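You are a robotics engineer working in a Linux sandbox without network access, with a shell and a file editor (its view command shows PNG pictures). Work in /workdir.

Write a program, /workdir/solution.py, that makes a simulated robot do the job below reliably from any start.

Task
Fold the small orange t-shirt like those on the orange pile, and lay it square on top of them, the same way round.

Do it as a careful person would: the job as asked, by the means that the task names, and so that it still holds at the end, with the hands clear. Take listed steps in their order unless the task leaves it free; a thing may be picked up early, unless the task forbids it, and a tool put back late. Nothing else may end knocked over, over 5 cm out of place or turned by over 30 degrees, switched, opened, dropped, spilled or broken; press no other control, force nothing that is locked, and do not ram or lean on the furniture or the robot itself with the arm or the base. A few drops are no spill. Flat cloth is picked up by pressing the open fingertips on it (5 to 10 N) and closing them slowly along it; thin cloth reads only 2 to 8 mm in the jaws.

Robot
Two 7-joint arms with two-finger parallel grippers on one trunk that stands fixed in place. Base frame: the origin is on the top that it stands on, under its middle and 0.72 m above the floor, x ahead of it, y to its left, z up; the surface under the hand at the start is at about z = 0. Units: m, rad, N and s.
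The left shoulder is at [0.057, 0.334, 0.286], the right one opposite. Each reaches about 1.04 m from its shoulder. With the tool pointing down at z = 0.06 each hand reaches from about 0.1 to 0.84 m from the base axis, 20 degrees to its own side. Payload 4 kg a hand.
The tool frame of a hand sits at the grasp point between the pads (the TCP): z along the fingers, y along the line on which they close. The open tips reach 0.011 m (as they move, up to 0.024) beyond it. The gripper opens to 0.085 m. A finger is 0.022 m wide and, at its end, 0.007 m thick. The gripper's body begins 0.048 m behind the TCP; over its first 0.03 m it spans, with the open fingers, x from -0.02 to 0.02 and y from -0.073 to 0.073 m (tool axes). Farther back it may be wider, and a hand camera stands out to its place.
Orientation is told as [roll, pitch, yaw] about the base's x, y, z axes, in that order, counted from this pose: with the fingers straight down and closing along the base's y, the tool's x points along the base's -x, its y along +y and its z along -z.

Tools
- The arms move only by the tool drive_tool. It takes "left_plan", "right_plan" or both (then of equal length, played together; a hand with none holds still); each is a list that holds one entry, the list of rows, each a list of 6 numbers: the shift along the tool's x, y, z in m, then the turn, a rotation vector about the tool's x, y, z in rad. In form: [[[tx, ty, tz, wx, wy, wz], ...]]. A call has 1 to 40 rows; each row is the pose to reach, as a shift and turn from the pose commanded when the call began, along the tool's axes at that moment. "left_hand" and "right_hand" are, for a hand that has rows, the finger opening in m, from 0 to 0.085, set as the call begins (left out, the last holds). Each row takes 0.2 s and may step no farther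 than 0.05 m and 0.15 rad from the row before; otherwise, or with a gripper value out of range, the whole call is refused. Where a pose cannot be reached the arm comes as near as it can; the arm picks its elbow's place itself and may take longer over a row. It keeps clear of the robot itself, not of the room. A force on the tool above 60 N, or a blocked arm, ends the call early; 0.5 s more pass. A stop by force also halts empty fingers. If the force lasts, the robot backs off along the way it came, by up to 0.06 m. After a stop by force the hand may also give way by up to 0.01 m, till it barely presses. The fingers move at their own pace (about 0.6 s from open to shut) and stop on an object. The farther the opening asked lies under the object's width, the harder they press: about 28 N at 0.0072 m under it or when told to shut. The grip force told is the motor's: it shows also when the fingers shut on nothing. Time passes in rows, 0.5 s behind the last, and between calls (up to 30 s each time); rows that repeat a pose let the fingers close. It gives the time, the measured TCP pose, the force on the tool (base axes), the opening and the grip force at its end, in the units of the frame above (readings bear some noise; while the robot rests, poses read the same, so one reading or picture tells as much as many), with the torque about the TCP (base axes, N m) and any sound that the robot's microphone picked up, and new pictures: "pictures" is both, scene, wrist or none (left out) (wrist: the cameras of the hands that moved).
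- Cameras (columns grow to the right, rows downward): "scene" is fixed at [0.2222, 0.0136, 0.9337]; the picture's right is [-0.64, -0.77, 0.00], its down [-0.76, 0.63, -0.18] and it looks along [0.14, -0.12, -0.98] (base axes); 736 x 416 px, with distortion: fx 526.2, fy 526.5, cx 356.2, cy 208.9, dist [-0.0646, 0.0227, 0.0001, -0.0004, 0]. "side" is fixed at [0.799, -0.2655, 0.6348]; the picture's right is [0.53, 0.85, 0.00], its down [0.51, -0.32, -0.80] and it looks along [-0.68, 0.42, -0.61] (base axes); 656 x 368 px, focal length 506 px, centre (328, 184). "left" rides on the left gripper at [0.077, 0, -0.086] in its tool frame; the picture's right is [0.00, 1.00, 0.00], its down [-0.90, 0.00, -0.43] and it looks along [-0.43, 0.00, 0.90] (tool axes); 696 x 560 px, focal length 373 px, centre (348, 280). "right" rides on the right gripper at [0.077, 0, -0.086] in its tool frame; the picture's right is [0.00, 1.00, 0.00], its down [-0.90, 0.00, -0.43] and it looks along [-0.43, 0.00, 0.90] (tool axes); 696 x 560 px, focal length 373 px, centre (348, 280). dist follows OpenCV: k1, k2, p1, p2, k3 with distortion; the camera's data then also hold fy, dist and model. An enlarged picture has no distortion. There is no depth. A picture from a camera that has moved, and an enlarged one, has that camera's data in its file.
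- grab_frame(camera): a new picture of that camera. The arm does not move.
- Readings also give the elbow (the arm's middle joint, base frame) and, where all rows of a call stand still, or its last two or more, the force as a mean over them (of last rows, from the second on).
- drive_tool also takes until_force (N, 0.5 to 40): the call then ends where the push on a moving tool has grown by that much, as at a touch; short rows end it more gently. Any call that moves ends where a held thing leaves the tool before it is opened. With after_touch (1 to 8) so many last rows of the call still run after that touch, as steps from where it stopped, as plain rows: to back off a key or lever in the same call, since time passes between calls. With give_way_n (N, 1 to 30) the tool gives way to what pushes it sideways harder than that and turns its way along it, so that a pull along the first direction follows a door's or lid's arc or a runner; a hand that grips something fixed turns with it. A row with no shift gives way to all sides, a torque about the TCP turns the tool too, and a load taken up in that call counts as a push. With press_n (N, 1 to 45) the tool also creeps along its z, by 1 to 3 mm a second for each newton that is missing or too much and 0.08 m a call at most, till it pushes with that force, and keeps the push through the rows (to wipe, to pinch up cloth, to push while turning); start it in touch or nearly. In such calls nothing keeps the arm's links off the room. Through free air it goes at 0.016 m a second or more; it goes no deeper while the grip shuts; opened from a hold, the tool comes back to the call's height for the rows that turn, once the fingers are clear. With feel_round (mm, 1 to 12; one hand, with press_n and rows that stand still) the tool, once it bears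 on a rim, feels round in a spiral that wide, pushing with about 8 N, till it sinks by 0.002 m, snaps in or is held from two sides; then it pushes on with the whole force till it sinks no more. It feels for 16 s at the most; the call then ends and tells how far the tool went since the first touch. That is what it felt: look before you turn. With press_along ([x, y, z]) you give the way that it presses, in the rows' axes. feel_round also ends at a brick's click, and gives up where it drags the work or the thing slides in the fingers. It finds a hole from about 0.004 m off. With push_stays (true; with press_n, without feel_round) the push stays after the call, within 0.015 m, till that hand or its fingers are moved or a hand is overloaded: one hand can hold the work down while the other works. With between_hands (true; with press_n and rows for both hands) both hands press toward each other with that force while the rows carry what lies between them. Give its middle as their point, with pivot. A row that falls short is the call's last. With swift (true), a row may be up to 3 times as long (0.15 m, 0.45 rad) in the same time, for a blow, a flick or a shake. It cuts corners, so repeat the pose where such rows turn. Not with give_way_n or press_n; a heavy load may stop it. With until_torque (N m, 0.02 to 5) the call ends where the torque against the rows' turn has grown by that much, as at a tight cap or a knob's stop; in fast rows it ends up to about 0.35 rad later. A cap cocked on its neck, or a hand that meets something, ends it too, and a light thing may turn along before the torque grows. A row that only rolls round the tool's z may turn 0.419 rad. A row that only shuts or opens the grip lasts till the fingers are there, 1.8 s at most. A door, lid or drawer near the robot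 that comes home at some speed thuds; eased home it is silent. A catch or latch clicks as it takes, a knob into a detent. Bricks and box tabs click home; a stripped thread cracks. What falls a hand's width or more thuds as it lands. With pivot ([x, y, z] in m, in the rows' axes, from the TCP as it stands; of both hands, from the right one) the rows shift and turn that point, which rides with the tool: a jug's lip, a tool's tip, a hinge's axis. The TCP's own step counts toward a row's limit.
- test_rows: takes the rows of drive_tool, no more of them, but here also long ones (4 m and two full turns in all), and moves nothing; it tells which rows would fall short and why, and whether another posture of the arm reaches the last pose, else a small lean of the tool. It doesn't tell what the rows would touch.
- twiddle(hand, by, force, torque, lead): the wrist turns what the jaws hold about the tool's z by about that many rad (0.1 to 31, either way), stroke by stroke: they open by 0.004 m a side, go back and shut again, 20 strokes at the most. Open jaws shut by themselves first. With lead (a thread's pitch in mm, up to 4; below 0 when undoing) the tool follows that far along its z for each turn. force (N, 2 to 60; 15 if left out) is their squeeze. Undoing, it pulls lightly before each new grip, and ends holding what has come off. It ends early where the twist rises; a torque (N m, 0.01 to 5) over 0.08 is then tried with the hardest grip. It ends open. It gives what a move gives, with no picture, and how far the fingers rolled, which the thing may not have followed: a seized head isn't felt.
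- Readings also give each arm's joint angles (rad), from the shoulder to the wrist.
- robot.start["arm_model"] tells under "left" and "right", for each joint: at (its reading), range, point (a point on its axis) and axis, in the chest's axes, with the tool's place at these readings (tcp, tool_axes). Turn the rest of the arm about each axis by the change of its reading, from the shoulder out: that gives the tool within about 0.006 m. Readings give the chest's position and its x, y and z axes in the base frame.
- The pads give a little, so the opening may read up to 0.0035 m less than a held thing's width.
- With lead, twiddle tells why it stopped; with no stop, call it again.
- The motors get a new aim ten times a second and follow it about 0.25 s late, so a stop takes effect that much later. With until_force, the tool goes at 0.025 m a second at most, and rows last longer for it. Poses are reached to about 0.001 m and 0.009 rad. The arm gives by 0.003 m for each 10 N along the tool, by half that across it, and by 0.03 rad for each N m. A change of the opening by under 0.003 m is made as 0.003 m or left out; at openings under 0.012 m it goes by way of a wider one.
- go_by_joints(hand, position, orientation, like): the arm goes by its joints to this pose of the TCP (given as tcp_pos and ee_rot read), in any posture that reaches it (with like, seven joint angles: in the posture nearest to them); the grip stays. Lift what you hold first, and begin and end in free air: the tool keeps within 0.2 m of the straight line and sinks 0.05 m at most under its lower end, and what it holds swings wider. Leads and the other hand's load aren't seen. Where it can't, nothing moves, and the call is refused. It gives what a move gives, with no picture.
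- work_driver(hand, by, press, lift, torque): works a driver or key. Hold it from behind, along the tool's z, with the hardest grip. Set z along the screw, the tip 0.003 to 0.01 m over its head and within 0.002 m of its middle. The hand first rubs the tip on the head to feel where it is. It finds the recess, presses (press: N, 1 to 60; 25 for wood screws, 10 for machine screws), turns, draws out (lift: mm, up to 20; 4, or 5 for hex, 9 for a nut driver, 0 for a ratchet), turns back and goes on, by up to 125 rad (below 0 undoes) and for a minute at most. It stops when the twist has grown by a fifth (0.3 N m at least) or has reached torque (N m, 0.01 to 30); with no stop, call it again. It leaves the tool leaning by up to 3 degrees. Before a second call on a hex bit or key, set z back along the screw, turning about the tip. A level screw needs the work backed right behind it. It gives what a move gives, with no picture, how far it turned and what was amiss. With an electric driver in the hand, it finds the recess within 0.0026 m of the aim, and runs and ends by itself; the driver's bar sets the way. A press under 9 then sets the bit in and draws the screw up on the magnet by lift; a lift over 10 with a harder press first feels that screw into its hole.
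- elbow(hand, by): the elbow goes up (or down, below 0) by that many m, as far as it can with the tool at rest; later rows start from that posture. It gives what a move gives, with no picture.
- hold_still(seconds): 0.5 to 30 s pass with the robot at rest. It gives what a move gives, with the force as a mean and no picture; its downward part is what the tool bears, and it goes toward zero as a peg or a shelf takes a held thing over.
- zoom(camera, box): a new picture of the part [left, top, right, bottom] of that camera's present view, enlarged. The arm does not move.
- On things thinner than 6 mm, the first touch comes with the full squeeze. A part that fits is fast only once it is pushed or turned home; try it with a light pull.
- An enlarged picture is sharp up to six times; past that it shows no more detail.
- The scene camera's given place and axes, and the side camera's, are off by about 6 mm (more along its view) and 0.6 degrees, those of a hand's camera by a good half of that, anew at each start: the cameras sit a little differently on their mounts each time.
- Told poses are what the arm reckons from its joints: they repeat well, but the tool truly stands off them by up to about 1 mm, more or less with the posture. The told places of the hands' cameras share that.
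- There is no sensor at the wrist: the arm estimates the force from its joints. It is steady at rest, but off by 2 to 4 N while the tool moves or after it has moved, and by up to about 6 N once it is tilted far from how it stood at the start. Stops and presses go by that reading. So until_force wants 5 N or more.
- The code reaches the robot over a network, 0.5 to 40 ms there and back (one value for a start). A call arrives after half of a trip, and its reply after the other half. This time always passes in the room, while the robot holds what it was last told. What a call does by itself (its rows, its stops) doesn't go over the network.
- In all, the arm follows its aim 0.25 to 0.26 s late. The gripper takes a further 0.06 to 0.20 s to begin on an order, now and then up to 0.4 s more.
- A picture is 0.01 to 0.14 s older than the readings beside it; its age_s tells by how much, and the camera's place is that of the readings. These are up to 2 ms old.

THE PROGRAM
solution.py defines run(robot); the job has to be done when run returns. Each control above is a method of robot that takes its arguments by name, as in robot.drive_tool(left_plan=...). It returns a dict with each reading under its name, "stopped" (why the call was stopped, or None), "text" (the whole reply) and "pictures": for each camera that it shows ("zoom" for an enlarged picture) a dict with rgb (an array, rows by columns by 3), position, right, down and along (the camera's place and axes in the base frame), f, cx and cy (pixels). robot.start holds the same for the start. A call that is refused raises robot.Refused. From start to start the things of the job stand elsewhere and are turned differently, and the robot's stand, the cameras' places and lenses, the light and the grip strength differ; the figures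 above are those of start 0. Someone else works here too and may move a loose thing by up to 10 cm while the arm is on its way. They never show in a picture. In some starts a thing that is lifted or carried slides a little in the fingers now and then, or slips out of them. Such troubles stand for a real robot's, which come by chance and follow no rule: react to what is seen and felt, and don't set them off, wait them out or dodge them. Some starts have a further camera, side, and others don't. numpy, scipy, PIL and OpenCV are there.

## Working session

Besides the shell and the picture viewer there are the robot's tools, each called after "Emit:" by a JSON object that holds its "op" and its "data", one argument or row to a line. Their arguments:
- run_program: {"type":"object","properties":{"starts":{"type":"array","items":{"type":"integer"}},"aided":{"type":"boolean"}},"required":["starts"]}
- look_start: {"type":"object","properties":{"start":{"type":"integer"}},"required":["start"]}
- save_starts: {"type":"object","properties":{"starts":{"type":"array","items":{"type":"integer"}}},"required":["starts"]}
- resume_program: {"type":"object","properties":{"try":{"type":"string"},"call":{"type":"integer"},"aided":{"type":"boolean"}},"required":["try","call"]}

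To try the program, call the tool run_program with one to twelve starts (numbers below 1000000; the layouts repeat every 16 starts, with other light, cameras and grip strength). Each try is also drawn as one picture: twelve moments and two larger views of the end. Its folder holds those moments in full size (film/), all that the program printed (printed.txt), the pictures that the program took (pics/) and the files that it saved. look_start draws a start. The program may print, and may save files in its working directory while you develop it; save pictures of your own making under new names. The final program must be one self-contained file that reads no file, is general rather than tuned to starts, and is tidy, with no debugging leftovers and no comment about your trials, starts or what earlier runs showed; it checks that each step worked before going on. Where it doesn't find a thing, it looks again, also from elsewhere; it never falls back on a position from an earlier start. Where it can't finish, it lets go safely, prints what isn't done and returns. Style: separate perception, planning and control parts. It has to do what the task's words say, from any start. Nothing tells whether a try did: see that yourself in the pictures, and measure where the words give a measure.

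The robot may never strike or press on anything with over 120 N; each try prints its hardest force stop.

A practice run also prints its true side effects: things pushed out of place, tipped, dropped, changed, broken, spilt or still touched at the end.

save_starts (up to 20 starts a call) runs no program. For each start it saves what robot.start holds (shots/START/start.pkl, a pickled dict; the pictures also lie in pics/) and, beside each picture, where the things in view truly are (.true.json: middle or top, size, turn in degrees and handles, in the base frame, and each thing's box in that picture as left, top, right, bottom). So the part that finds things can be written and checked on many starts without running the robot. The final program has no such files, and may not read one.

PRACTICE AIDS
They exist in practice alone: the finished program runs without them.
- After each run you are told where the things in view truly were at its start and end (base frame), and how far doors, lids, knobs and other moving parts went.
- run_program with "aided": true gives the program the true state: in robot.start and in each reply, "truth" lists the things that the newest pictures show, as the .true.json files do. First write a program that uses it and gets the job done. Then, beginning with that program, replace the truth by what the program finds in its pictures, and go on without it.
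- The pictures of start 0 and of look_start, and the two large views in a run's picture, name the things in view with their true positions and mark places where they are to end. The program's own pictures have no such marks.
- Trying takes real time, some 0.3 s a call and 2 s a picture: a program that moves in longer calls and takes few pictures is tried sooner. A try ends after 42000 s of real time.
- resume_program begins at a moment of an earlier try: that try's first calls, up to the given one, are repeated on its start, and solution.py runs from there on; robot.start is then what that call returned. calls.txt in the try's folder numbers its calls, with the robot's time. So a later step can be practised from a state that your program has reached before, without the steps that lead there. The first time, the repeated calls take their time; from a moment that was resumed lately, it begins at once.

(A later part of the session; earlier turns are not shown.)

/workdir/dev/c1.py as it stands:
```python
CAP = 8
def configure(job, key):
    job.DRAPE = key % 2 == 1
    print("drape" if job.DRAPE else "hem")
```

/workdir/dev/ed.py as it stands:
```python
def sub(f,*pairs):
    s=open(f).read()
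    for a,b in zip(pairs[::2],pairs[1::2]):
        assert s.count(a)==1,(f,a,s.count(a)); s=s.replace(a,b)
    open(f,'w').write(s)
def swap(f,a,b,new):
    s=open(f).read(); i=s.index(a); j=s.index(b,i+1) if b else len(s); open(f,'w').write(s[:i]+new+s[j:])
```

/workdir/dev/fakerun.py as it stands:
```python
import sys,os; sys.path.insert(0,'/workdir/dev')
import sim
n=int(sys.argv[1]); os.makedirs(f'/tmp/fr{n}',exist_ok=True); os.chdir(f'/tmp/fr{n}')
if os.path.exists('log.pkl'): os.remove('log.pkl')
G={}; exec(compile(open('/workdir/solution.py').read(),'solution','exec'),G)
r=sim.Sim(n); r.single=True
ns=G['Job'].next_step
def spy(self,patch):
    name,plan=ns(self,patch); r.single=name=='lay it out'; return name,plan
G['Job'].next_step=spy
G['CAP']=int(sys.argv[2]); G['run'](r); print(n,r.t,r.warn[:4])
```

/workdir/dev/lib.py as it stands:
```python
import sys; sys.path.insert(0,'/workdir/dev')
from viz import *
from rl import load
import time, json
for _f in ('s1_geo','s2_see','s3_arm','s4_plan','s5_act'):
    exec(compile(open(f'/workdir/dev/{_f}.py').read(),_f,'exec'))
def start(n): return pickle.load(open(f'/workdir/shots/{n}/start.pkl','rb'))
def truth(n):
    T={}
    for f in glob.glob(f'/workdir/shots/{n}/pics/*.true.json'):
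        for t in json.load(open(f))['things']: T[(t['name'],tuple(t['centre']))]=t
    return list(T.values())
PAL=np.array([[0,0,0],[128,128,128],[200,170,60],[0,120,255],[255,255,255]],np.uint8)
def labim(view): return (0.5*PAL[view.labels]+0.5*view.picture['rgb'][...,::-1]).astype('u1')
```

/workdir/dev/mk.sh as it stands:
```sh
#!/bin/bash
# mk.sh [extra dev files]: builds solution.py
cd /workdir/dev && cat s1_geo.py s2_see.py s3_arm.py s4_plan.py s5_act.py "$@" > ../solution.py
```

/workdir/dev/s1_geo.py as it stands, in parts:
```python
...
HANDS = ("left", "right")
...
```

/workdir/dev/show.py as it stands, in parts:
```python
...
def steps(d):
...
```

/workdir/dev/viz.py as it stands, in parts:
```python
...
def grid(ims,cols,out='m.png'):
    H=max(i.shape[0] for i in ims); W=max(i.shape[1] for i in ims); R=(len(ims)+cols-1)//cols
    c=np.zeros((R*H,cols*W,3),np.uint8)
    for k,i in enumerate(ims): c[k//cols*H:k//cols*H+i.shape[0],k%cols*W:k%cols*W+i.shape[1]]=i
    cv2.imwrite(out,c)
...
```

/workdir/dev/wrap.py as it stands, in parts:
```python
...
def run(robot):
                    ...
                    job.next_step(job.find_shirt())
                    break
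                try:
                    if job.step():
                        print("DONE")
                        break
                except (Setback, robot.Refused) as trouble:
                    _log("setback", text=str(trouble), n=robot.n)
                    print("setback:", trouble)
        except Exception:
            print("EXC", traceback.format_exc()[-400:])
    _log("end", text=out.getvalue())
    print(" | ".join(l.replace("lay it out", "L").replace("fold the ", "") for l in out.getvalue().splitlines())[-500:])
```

View /workdir/m.png

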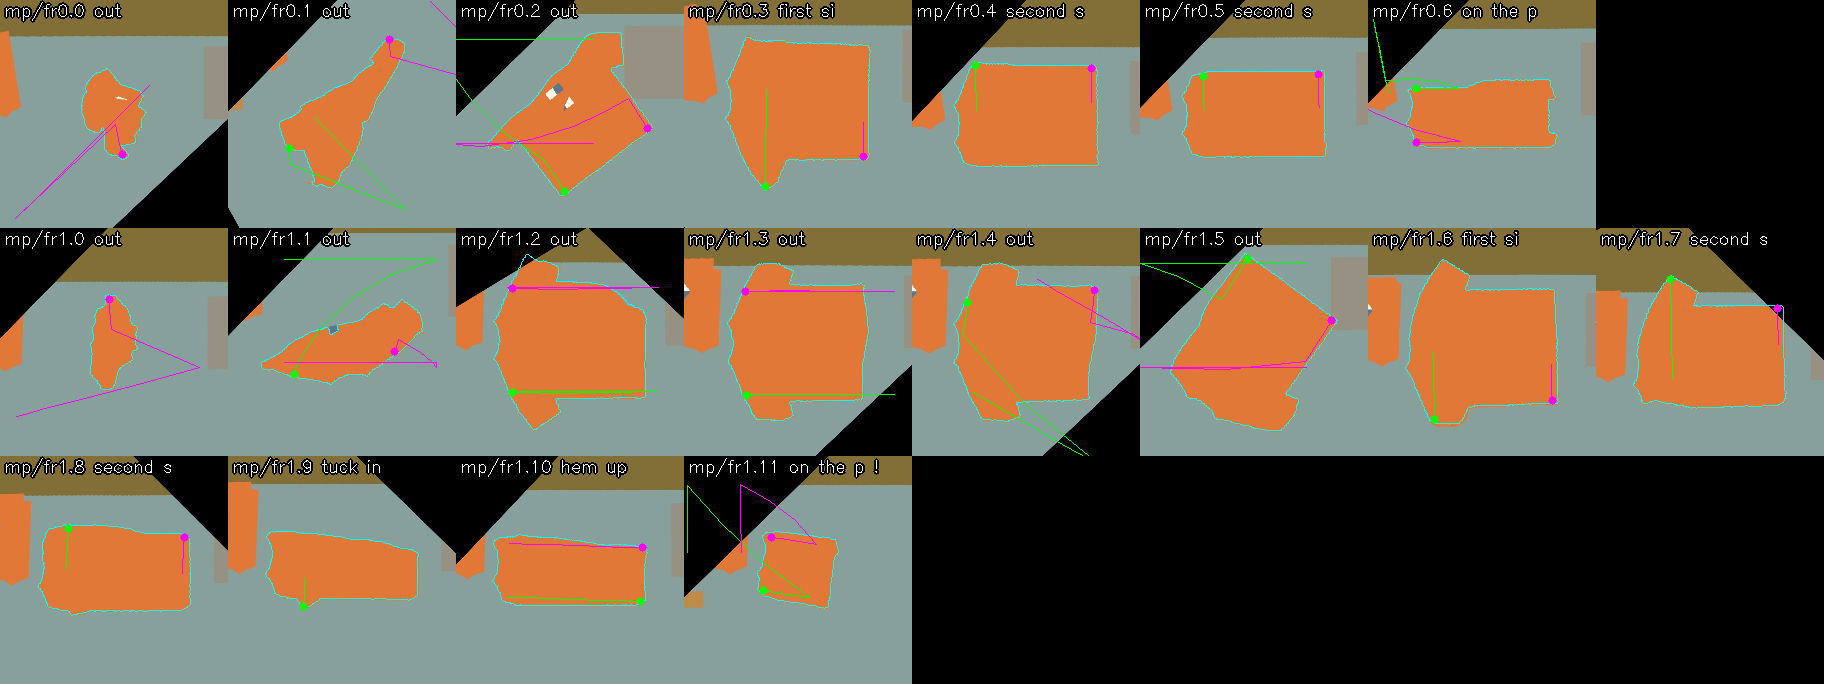

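```bash
cd /workdir/dev; python - <<'E'
from ed import *
sub('wrap.py','''                    print("setback:", trouble)
''','''                    print("setback:", trouble)
                    if names and names[-1] == "lay it on the pile" and "pile" in str(trouble):
                        break
''')
E
./mk.sh wrap.py c1.py; python -m py_compile ../solution.py
```

```text
(no output)
```

Emit:
{"op": "run_program", "data": {
  "starts": [0,1,2,3,4,6,7,8,9,11,12,15],
  "aided": true
}}

```text
start 0: the program ran to its end; ended at 303 s after 77 calls; force stops 0; side effects: none; picture: runs/009_start0/film.png
truly, at the start (base frame, m): small orange t-shirt middle [0.353, -0.044, 0.026], its own corners (two of the hem, then the upper outer ends) [[0.336, -0.036, 0.001], [0.363, -0.097, 0.001], [0.38, -0.135, 0.005], [0.297, 0.038, 0.001]], the middle of its top edge [0.338, -0.158, 0.001], 24% lying open; folded orange t-shirt middle [0.465, 0.335, 0.031], turned 102.0 degrees; folded orange t-shirt middle [0.454, 0.323, 0.01], turned 99.0 degrees; clothes brush middle [0.265, 0.4, 0.015], turned 96.0 degrees; grey returns basket middle [0.435, -0.4, 0.025], turned 90.0 degrees
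truly, at the end (base frame, m): small orange t-shirt middle [0.365, -0.035, 0.008], its own corners (two of the hem, then the upper outer ends) [[0.129, -0.108, 0.005], [0.193, 0.135, 0.012], [0.527, 0.062, 0.036], [0.406, -0.143, 0.001]], the middle of its top edge [0.555, -0.109, 0.003], 73% lying open; clothes brush middle [0.265, 0.4, 0.015], turned 96.0 degrees; folded orange t-shirt middle [0.465, 0.335, 0.031], turned 102.0 degrees; folded orange t-shirt middle [0.454, 0.323, 0.01], turned 99.0 degrees
drape
L | L | L | L | L | L

start 1: the program ran to its end; ended at 298 s after 76 calls; force stops 1, the hardest at 60 N; side effects: none; picture: runs/009_start1/film.png
truly, at the start (base frame, m): small orange t-shirt middle [0.411, -0.03, 0.026], its own corners (two of the hem, then the upper outer ends) [[0.393, -0.022, 0.001], [0.424, -0.082, 0.001], [0.443, -0.119, 0.005], [0.35, 0.049, 0.001]], the middle of its top edge [0.403, -0.144, 0.001], 24% lying open; folded orange t-shirt middle [0.457, 0.317, 0.031], turned 91.0 degrees; folded orange t-shirt middle [0.447, 0.313, 0.01], turned 88.0 degrees; grey returns basket middle [0.435, -0.4, 0.025], turned 90.0 degrees; clothes brush middle [0.265, 0.4, 0.015], turned 96.0 degrees
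truly, at the end (base frame, m): small orange t-shirt middle [0.356, 0.008, 0.007], its own corners (two of the hem, then the upper outer ends) [[0.344, 0.031, 0.002], [0.318, 0.252, 0.005], [0.586, 0.061, 0.006], [0.219, -0.218, 0.007]], the middle of its top edge [0.46, -0.136, 0.002], 74% lying open; grey returns basket middle [0.435, -0.4, 0.025], turned 90.0 degrees
hem
L | L | L | L | setback: the fingers did not get down to the cloth | L | L

start 2: the program ran to its end; ended at 897 s after 508 calls; force stops 0; side effects: none; picture: runs/009_start2/film.png
truly, at the start (base frame, m): small orange t-shirt middle [0.257, 0.065, 0.026], its own corners (two of the hem, then the upper outer ends) [[0.238, 0.066, 0.001], [0.288, 0.022, 0.001], [0.32, -0.006, 0.005], [0.171, 0.115, 0.001]], the middle of its top edge [0.293, -0.044, 0.001], 24% lying open; folded orange t-shirt middle [0.425, 0.42, 0.031], turned 93.0 degrees; folded orange t-shirt middle [0.415, 0.414, 0.01], turned 90.0 degrees; clothes brush middle [0.215, 0.5, 0.015], turned 96.0 degrees; grey returns basket middle [0.385, -0.3, 0.025], turned 90.0 degrees
truly, at the end (base frame, m): small orange t-shirt middle [0.257, 0.065, 0.026], its own corners (two of the hem, then the upper outer ends) [[0.238, 0.066, 0.001], [0.288, 0.022, 0.001], [0.32, -0.006, 0.005], [0.171, 0.115, 0.001]], the middle of its top edge [0.293, -0.044, 0.001], 24% lying open; folded orange t-shirt middle [0.425, 0.42, 0.031], turned 93.0 degrees; folded orange t-shirt middle [0.415, 0.414, 0.01], turned 90.0 degrees; clothes brush middle [0.215, 0.5, 0.015], turned 96.0 degrees
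drape
back: the pile was not found | setback: the pile was not found | setback: the pile was not found | setback: the pile was not found | setback: the pile was not found | EXC Traceback (most recent call last): |   File "solution.py", line 1545, in run |     job.next_step(job.find_shirt()) |                   ~~~~~~~~~~~~~~^^ |   File "solution.py", line 1342, in find_shirt |     if self.pile.box.beyond(spot) > 0.02] |        ^^^^^^^^^^^^^ | AttributeError: 'NoneType' object has no attribute 'box' |

start 3: the program ran to its end; ended at 395 s after 112 calls; force stops 0; side effects: none; picture: runs/009_start3/film.png
truly, at the start (base frame, m): small orange t-shirt middle [0.343, -0.012, 0.026], its own corners (two of the hem, then the upper outer ends) [[0.324, -0.014, 0.001], [0.379, -0.052, 0.001], [0.414, -0.075, 0.005], [0.251, 0.027, 0.001]], the middle of its top edge [0.392, -0.117, 0.001], 24% lying open; folded orange t-shirt middle [0.46, 0.379, 0.031], turned 84.0 degrees; folded orange t-shirt middle [0.45, 0.383, 0.01], turned 81.0 degrees; grey returns basket middle [0.435, -0.4, 0.025], turned 90.0 degrees; clothes brush middle [0.265, 0.4, 0.015], turned 96.0 degrees
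truly, at the end (base frame, m): small orange t-shirt middle [0.493, 0.402, 0.063], its own corners (two of the hem, then the upper outer ends) [[0.359, 0.383, 0.057], [0.415, 0.439, 0.088], [0.553, 0.424, 0.1], [0.533, 0.432, 0.065]], the middle of its top edge [0.46, 0.476, 0.04], 26% lying open; folded orange t-shirt middle [0.46, 0.379, 0.031], turned 84.0 degrees; clothes brush middle [0.265, 0.4, 0.015], turned 96.0 degrees; folded orange t-shirt middle [0.45, 0.383, 0.01], turned 81.0 degrees
hem
L | L | setback: the arms did not get through | L | L | L | first side | second side | hem up | lay it on the pile | setback: the print on the pile does not show

start 4: the program ran to its end; ended at 486 s after 154 calls; force stops 0; side effects: none; picture: runs/009_start4/film.png
truly, at the start (base frame, m): small orange t-shirt middle [0.374, 0.043, 0.026], its own corners (two of the hem, then the upper outer ends) [[0.358, 0.053, 0.001], [0.38, -0.01, 0.001], [0.395, -0.049, 0.005], [0.323, 0.128, 0.001]], the middle of its top edge [0.353, -0.07, 0.001], 24% lying open; grey returns basket middle [0.435, -0.4, 0.025], turned 90.0 degrees; folded orange t-shirt middle [0.46, 0.425, 0.031], turned 81.0 degrees; folded orange t-shirt middle [0.45, 0.428, 0.01], turned 78.0 degrees; clothes brush middle [0.265, 0.4, 0.015], turned 96.0 degrees
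truly, at the end (base frame, m): small orange t-shirt middle [0.416, 0.071, 0.009], its own corners (two of the hem, then the upper outer ends) [[0.214, -0.016, 0.029], [0.186, 0.054, 0.009], [0.515, 0.061, 0.015], [0.505, 0.13, 0.03]], the middle of its top edge [0.603, 0.123, 0.002], 45% lying open; folded orange t-shirt middle [0.463, 0.433, 0.031], turned 80.0 degrees; clothes brush middle [0.265, 0.4, 0.015], turned 96.0 degrees; folded orange t-shirt middle [0.452, 0.435, 0.01], turned 77.0 degrees
drape
L | L | L | L | L | first side | second side | lay it on the pile | setback: the pinch caught no cloth | lay it on the pile | setback: the pinch caught no cloth | lay it on the pile | setback: the pinch caught no cloth | lay it on the pile | setback: the pinch caught no cloth

start 6: the program ran to its end; ended at 254 s after 82 calls; force stops 0; side effects: none; picture: runs/009_start6/film.png
truly, at the start (base frame, m): small orange t-shirt middle [0.286, 0.016, 0.026], its own corners (two of the hem, then the upper outer ends) [[0.267, 0.02, 0.001], [0.309, -0.032, 0.001], [0.336, -0.065, 0.005], [0.21, 0.08, 0.001]], the middle of its top edge [0.302, -0.098, 0.001], 24% lying open; folded orange t-shirt middle [0.425, 0.356, 0.031], turned 100.0 degrees; folded orange t-shirt middle [0.414, 0.344, 0.01], turned 97.0 degrees; grey returns basket middle [0.385, -0.35, 0.025], turned 90.0 degrees; clothes brush middle [0.215, 0.45, 0.015], turned 96.0 degrees
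truly, at the end (base frame, m): small orange t-shirt middle [0.329, -0.056, 0.02], its own corners (two of the hem, then the upper outer ends) [[0.154, -0.068, 0.008], [0.229, -0.039, 0.005], [0.555, 0.024, 0.007], [0.197, -0.113, 0.003]], the middle of its top edge [0.404, -0.034, 0.002], 24% lying open; grey returns basket middle [0.385, -0.35, 0.025], turned 90.0 degrees
hem
L | L | L | L | L | L

start 7: the program ran to its end; ended at 285 s after 80 calls; force stops 0; side effects: none; picture: runs/009_start7/film.png
truly, at the start (base frame, m): small orange t-shirt middle [0.333, -0.018, 0.026], its own corners (two of the hem, then the upper outer ends) [[0.318, -0.007, 0.001], [0.331, -0.072, 0.001], [0.339, -0.113, 0.005], [0.295, 0.073, 0.001]], the middle of its top edge [0.294, -0.127, 0.001], 24% lying open; folded orange t-shirt middle [0.474, 0.35, 0.031], turned 90.0 degrees; folded orange t-shirt middle [0.464, 0.347, 0.01], turned 87.0 degrees; grey returns basket middle [0.435, -0.4, 0.025], turned 90.0 degrees; clothes brush middle [0.265, 0.4, 0.015], turned 96.0 degrees
truly, at the end (base frame, m): small orange t-shirt middle [0.379, -0.082, 0.007], its own corners (two of the hem, then the upper outer ends) [[0.548, -0.237, 0.002], [0.618, -0.087, 0.002], [0.366, 0.166, 0.026], [0.196, -0.257, 0.012]], the middle of its top edge [0.214, 0.002, 0.002], 86% lying open; clothes brush middle [0.265, 0.4, 0.015], turned 96.0 degrees; folded orange t-shirt middle [0.474, 0.35, 0.031], turned 90.0 degrees; folded orange t-shirt middle [0.464, 0.347, 0.01], turned 87.0 degrees
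drape
L | L | L | L | L | L

start 8: the program ran to its end; ended at 240 s after 77 calls; force stops 0; side effects: none; picture: runs/009_start8/film.png
truly, at the start (base frame, m): small orange t-shirt middle [0.41, 0.103, 0.026], its own corners (two of the hem, then the upper outer ends) [[0.392, 0.105, 0.001], [0.438, 0.057, 0.001], [0.467, 0.027, 0.005], [0.329, 0.16, 0.001]], the middle of its top edge [0.436, -0.009, 0.001], 24% lying open; folded orange t-shirt middle [0.459, 0.359, 0.031], turned 82.0 degrees; folded orange t-shirt middle [0.449, 0.363, 0.01], turned 80.0 degrees; grey returns basket middle [0.435, -0.3, 0.025], turned 90.0 degrees; clothes brush middle [0.265, 0.5, 0.015], turned 96.0 degrees
truly, at the end (base frame, m): small orange t-shirt middle [0.337, 0.093, 0.007], its own corners (two of the hem, then the upper outer ends) [[0.078, 0.105, 0.002], [0.291, 0.339, 0.013], [0.563, 0.196, 0.007], [0.252, -0.141, 0.004]], the middle of its top edge [0.347, 0.094, 0.006], 72% lying open; clothes brush middle [0.265, 0.5, 0.015], turned 96.0 degrees; folded orange t-shirt middle [0.46, 0.36, 0.031], turned 82.0 degrees; folded orange t-shirt middle [0.451, 0.364, 0.01], turned 80.0 degrees
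drape
L | L | L | L | L | L

start 9: the program ran to its end; ended at 321 s after 91 calls; force stops 0; side effects: none; picture: runs/009_start9/film.png
truly, at the start (base frame, m): small orange t-shirt middle [0.299, 0.028, 0.026], its own corners (two of the hem, then the upper outer ends) [[0.282, 0.034, 0.001], [0.317, -0.023, 0.001], [0.339, -0.059, 0.005], [0.232, 0.101, 0.001]], the middle of its top edge [0.302, -0.087, 0.001], 24% lying open; grey returns basket middle [0.335, -0.4, 0.025], turned 90.0 degrees; folded orange t-shirt middle [0.379, 0.429, 0.031], turned 82.0 degrees; folded orange t-shirt middle [0.369, 0.433, 0.01], turned 79.0 degrees
truly, at the end (base frame, m): small orange t-shirt middle [0.349, -0.211, 0.019], its own corners (two of the hem, then the upper outer ends) [[0.541, -0.184, 0.004], [0.491, -0.265, 0.013], [0.308, -0.158, 0.029], [0.414, -0.127, 0.001]], the middle of its top edge [0.18, -0.165, 0.007], 30% lying open; folded orange t-shirt middle [0.379, 0.429, 0.031], turned 82.0 degrees; folded orange t-shirt middle [0.369, 0.433, 0.01], turned 79.0 degrees; clothes brush middle [0.165, 0.4, 0.015], turned 96.0 degrees
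hem
L | L | L | L | L | L

start 11: the program ran to its end; ended at 363 s after 103 calls; force stops 0; side effects: none; picture: runs/009_start11/film.png
truly, at the start (base frame, m): small orange t-shirt middle [0.356, 0.048, 0.026], its own corners (two of the hem, then the upper outer ends) [[0.34, 0.058, 0.001], [0.362, -0.005, 0.001], [0.377, -0.045, 0.005], [0.305, 0.133, 0.001]], the middle of its top edge [0.334, -0.065, 0.001], 24% lying open; folded orange t-shirt middle [0.465, 0.29, 0.031], turned 73.0 degrees; folded orange t-shirt middle [0.455, 0.288, 0.01], turned 71.0 degrees; grey returns basket middle [0.435, -0.4, 0.025], turned 90.0 degrees; clothes brush middle [0.265, 0.4, 0.015], turned 96.0 degrees
truly, at the end (base frame, m): small orange t-shirt middle [0.524, 0.22, 0.035], its own corners (two of the hem, then the upper outer ends) [[0.347, 0.261, 0.058], [0.433, 0.36, 0.07], [0.537, 0.134, 0.022], [0.626, 0.198, 0.025]], the middle of its top edge [0.626, 0.085, 0.002], 42% lying open; clothes brush middle [0.265, 0.4, 0.015], turned 96.0 degrees; folded orange t-shirt middle [0.465, 0.29, 0.031], turned 73.0 degrees; folded orange t-shirt middle [0.455, 0.288, 0.01], turned 71.0 degrees
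hem
L | L | L | L | first side | second side | hem up | lay it on the pile | setback: the print on the pile does not show

start 12: the program ran to its end; ended at 319 s after 77 calls; force stops 0; side effects: none; picture: runs/009_start12/film.png
truly, at the start (base frame, m): small orange t-shirt middle [0.315, 0.042, 0.026], its own corners (two of the hem, then the upper outer ends) [[0.298, 0.05, 0.001], [0.327, -0.011, 0.001], [0.345, -0.049, 0.005], [0.256, 0.121, 0.001]], the middle of its top edge [0.305, -0.073, 0.001], 24% lying open; grey returns basket middle [0.435, -0.4, 0.025], turned 90.0 degrees; folded orange t-shirt middle [0.462, 0.391, 0.031], turned 108.0 degrees; folded orange t-shirt middle [0.453, 0.381, 0.01], turned 105.0 degrees; clothes brush middle [0.265, 0.4, 0.015], turned 96.0 degrees
truly, at the end (base frame, m): small orange t-shirt middle [0.374, 0.063, 0.004], its own corners (two of the hem, then the upper outer ends) [[0.593, -0.112, 0.004], [0.29, -0.195, 0.006], [0.112, 0.106, 0.004], [0.562, 0.209, 0.016]], the middle of its top edge [0.322, 0.251, 0.002], 97% lying open; folded orange t-shirt middle [0.462, 0.391, 0.031], turned 108.0 degrees; clothes brush middle [0.265, 0.4, 0.015], turned 96.0 degrees; folded orange t-shirt middle [0.453, 0.381, 0.01], turned 105.0 degrees
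drape
L | L | L | L | L | L

start 15: the program ran to its end; ended at 383 s after 83 calls; force stops 0; side effects: none; picture: runs/009_start15/film.png
truly, at the start (base frame, m): small orange t-shirt middle [0.189, 0.106, 0.026], its own corners (two of the hem, then the upper outer ends) [[0.17, 0.11, 0.001], [0.212, 0.057, 0.001], [0.238, 0.025, 0.005], [0.114, 0.171, 0.001]], the middle of its top edge [0.204, -0.008, 0.001], 24% lying open; folded orange t-shirt middle [0.304, 0.544, 0.031], turned 92.0 degrees; folded orange t-shirt middle [0.294, 0.539, 0.01], turned 89.0 degrees; grey returns basket middle [0.285, -0.25, 0.025], turned 90.0 degrees; clothes brush middle [0.115, 0.55, 0.015], turned 96.0 degrees
truly, at the end (base frame, m): small orange t-shirt middle [0.242, 0.11, 0.006], its own corners (two of the hem, then the upper outer ends) [[0.445, -0.07, 0.009], [0.149, -0.128, 0.004], [0.053, 0.141, 0.001], [0.393, 0.235, 0.001]], the middle of its top edge [0.193, 0.305, 0.002], 89% lying open; folded orange t-shirt middle [0.309, 0.549, 0.031], turned 95.0 degrees; folded orange t-shirt middle [0.29, 0.543, 0.01], turned 89.0 degrees; clothes brush middle [0.115, 0.55, 0.015], turned 96.0 degrees
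hem
L | L | setback: the pinch caught no cloth | L | L | L | L
```

```bash
cd /workdir/dev; export OMP_NUM_THREADS=1 OPENBLAS_NUM_THREADS=1; python show.py ../runs/009_start{0,1,6,7,8}
```

```text
(no output)
```

View /workdir/m.png

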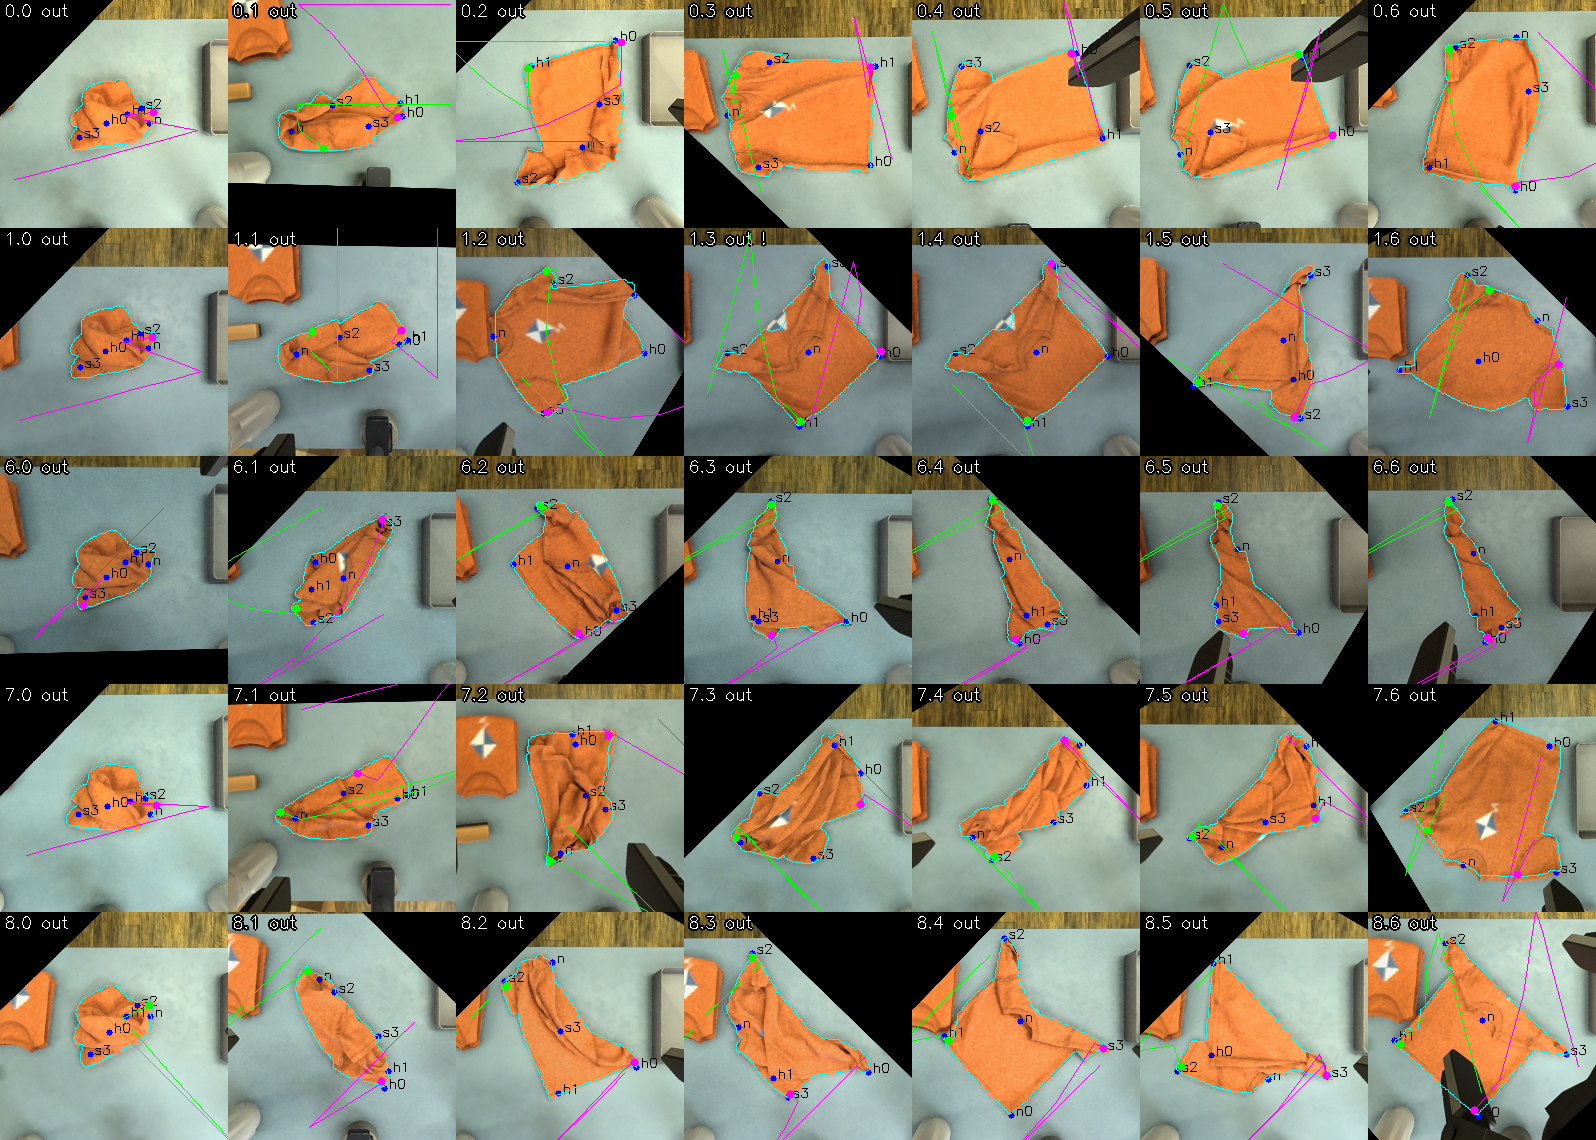

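```bash
cd /workdir/dev; export OMP_NUM_THREADS=1 OPENBLAS_NUM_THREADS=1; python show.py ../runs/009_start{9,12,15}; cp ../m.png ../m2.png; python show.py ../runs/009_start{3,4,11}
```

```text
(no output)
```

View /workdir/m2.png

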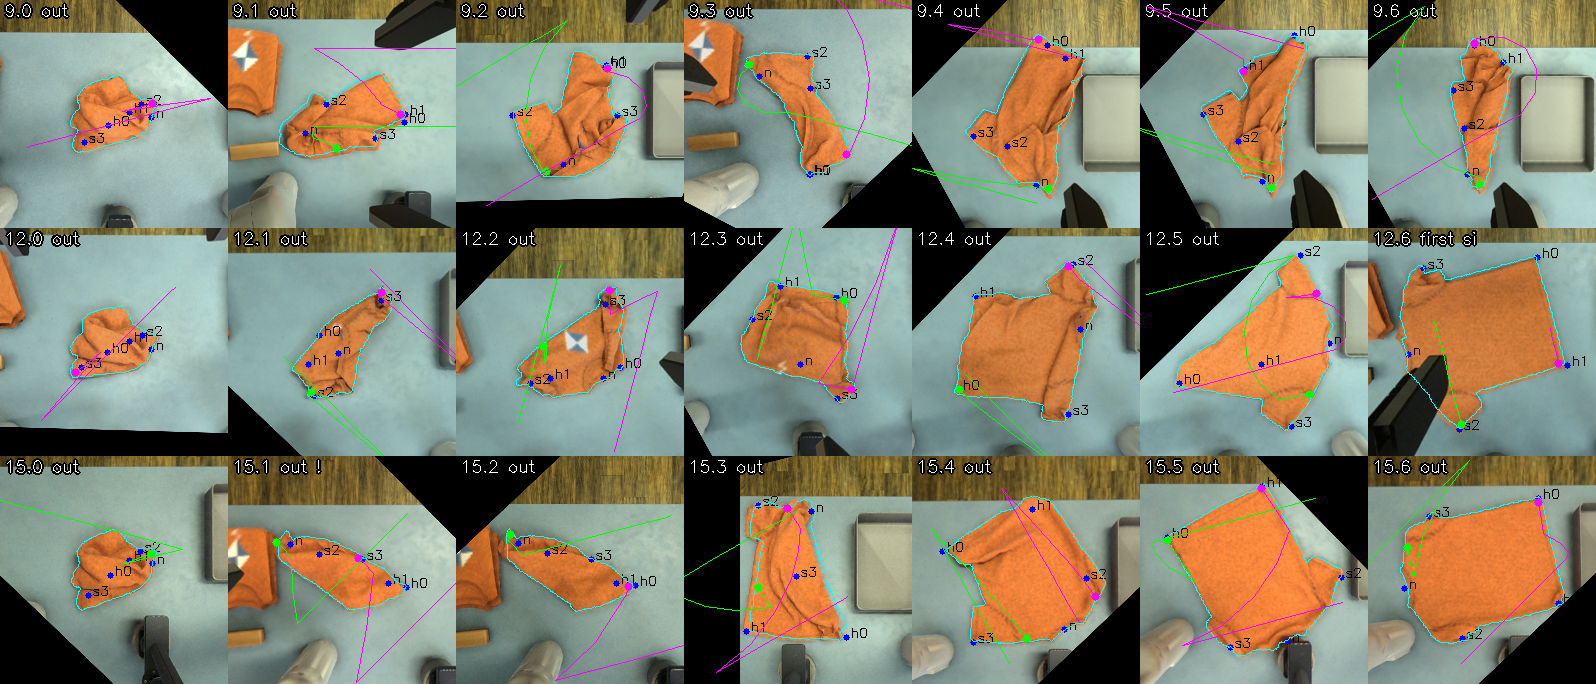

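View /workdir/m.png

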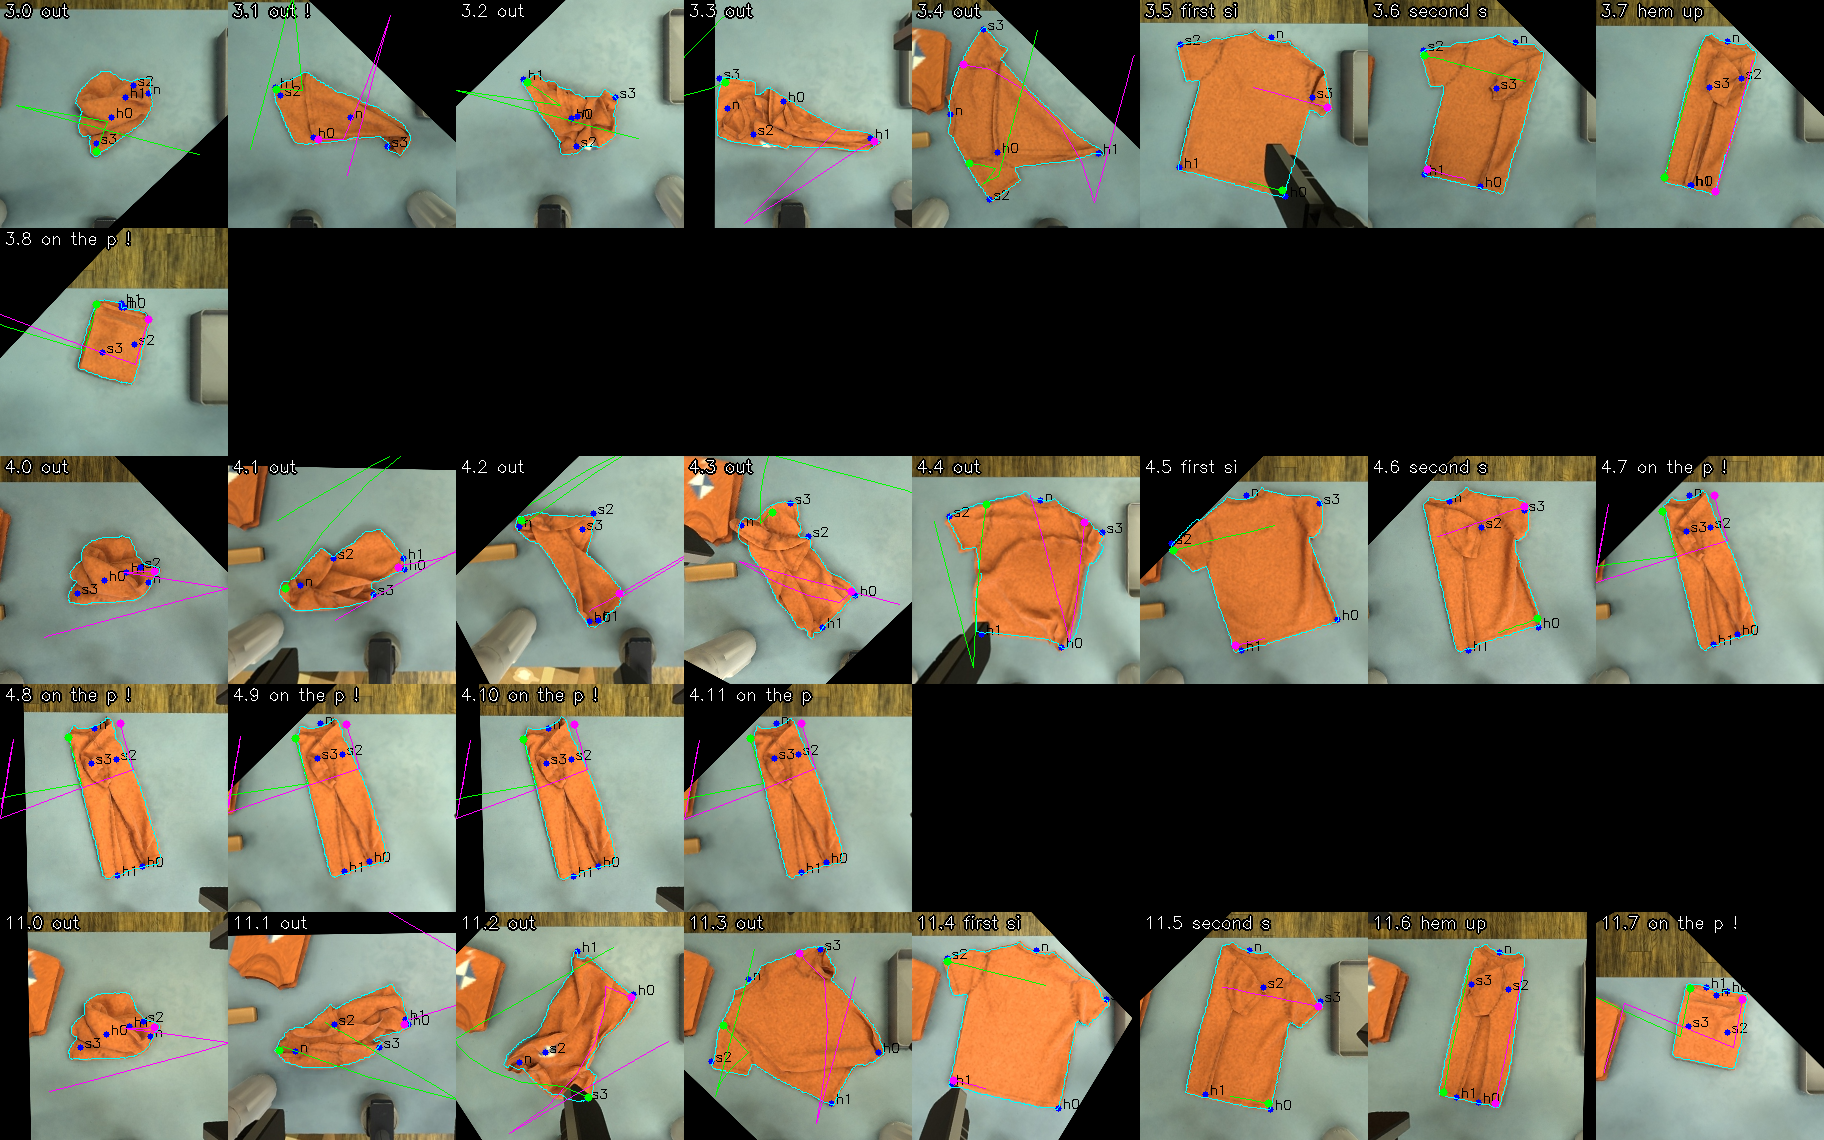

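```bash
cd /workdir/dev; export OMP_NUM_THREADS=1 OPENBLAS_NUM_THREADS=1; cat > op.py <<'E'
"""op.py dir step [cams]: the pictures and readings of one step"""
from show import *
d,k=sys.argv[1],int(sys.argv[2]); cams=sys.argv[3].split(',') if len(sys.argv)>3 else None
S,L=steps(d); s=S[k]; ims=[]
for e in s['calls']:
    r=e['r']; 
    if '-q' not in sys.argv: print(e['n'],e['name'][:5],round(r['time_s'],1),r['stopped'] or '',*[f"{h[0]} {np.round(r[h+'_tcp_pos'],3)} w{r[h+'_width']*1000:.1f} F{r[h+'_wrist_force'][2]:.0f}" for h in HANDS])
    for c,p in e['pics'].items():
        if cams and c not in cams: continue
        im=cv2.imdecode(p['jpg'],1); im=cv2.resize(im,None,fx=400/im.shape[1],fy=400/im.shape[1],interpolation=cv2.INTER_AREA); cv2.putText(im,f"{e['n']} {c}",(3,15),0,.5,(0,255,255),1); ims.append(im)
grid(ims[:20],4,'/workdir/m.png')
E
python op.py ../runs/009_start3 8; cp ../m.png ../m2.png;  python op.py ../runs/009_start11 7
```

```text
100 go_by 357.3  l [0.599 0.027 0.174] w85.1 F2 r [ 0.348 -0.455  0.304] w32.5 F-0
101 go_by 364.9  l [0.599 0.027 0.174] w85.1 F2 r [ 0.525 -0.242  0.174] w32.5 F-0
102 drive 366.3  l [ 0.582 -0.035  0.174] w32.8 F1 r [ 0.542 -0.18   0.174] w32.5 F0
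103 drive 368.8  l [ 0.583 -0.036  0.03 ] w31.6 F10 r [ 0.543 -0.18   0.029] w32.8 F9
104 drive 370.2  l [ 0.583 -0.036  0.03 ] w5.6 F9 r [ 0.542 -0.179  0.03 ] w4.5 F9
105 drive 375.1  l [0.589 0.44  0.288] w3.6 F0 r [0.564 0.282 0.284] w2.5 F0
106 drive 378.0  l [0.397 0.461 0.075] w3.6 F6 r [0.379 0.309 0.074] w2.5 F0
107 drive 382.0  l [0.403 0.525 0.194] w32.5 F0 r [0.373 0.246 0.192] w32.5 F-2
108 go_by 384.8  l [0.348 0.455 0.303] w32.5 F2 r [0.373 0.246 0.193] w32.5 F-2
109 go_by 391.9  l [0.348 0.455 0.304] w32.5 F2 r [0.401 0.283 0.322] w32.5 F0
110 drive 393.2  l [0.348 0.455 0.304] w32.5 F2 r [0.401 0.284 0.322] w85.1 F0
111 drive 394.6  l [0.348 0.454 0.304] w32.5 F2 r [0.493 0.191 0.322] w85.1 F-0
112 drive 395.3  l [0.348 0.455 0.304] w32.5 F2 r [0.493 0.191 0.322] w85.1 F-0
91 go_by 325.5  l [0.348 0.454 0.304] w85.3 F2 r [ 0.562 -0.213  0.174] w85.3 F-2
92 go_by 333.4  l [0.616 0.062 0.174] w85.3 F3 r [ 0.561 -0.213  0.174] w85.3 F-2
93 drive 334.8  l [ 0.602 -0.002  0.174] w31.5 F3 r [ 0.574 -0.149  0.174] w31.5 F-2
94 drive 336.7  l [ 0.604 -0.003  0.03 ] w31.9 F10 r [ 0.575 -0.148  0.03 ] w31.9 F8
95 drive 337.6  l [ 0.603 -0.003  0.031] w2.7 F9 r [ 0.575 -0.147  0.03 ] w2.7 F9
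96 drive 341.4  l [0.603 0.326 0.302] w2.7 F2 r [0.555 0.176 0.3  ] w2.7 F-2
97 drive 344.2  l [0.411 0.383 0.08 ] w2.7 F3 r [0.368 0.239 0.08 ] w2.7 F-0
98 drive 346.7  l [0.429 0.446 0.2  ] w31.5 F2 r [0.348 0.177 0.2  ] w31.9 F-2
99 go_by 348.8  l [0.347 0.454 0.304] w31.5 F1 r [0.349 0.177 0.2  ] w31.9 F-2
100 go_by 359.4  l [0.348 0.454 0.304] w31.5 F1 r [0.439 0.216 0.323] w31.9 F-2
101 drive 360.9  l [0.348 0.454 0.304] w31.5 F1 r [0.439 0.216 0.323] w85.3 F-2
102 drive 362.1  l [0.348 0.454 0.304] w31.5 F1 r [0.309 0.216 0.324] w85.3 F-1
103 drive 362.8  l [0.347 0.454 0.304] w31.5 F1 r [0.309 0.216 0.324] w85.3 F-2
```

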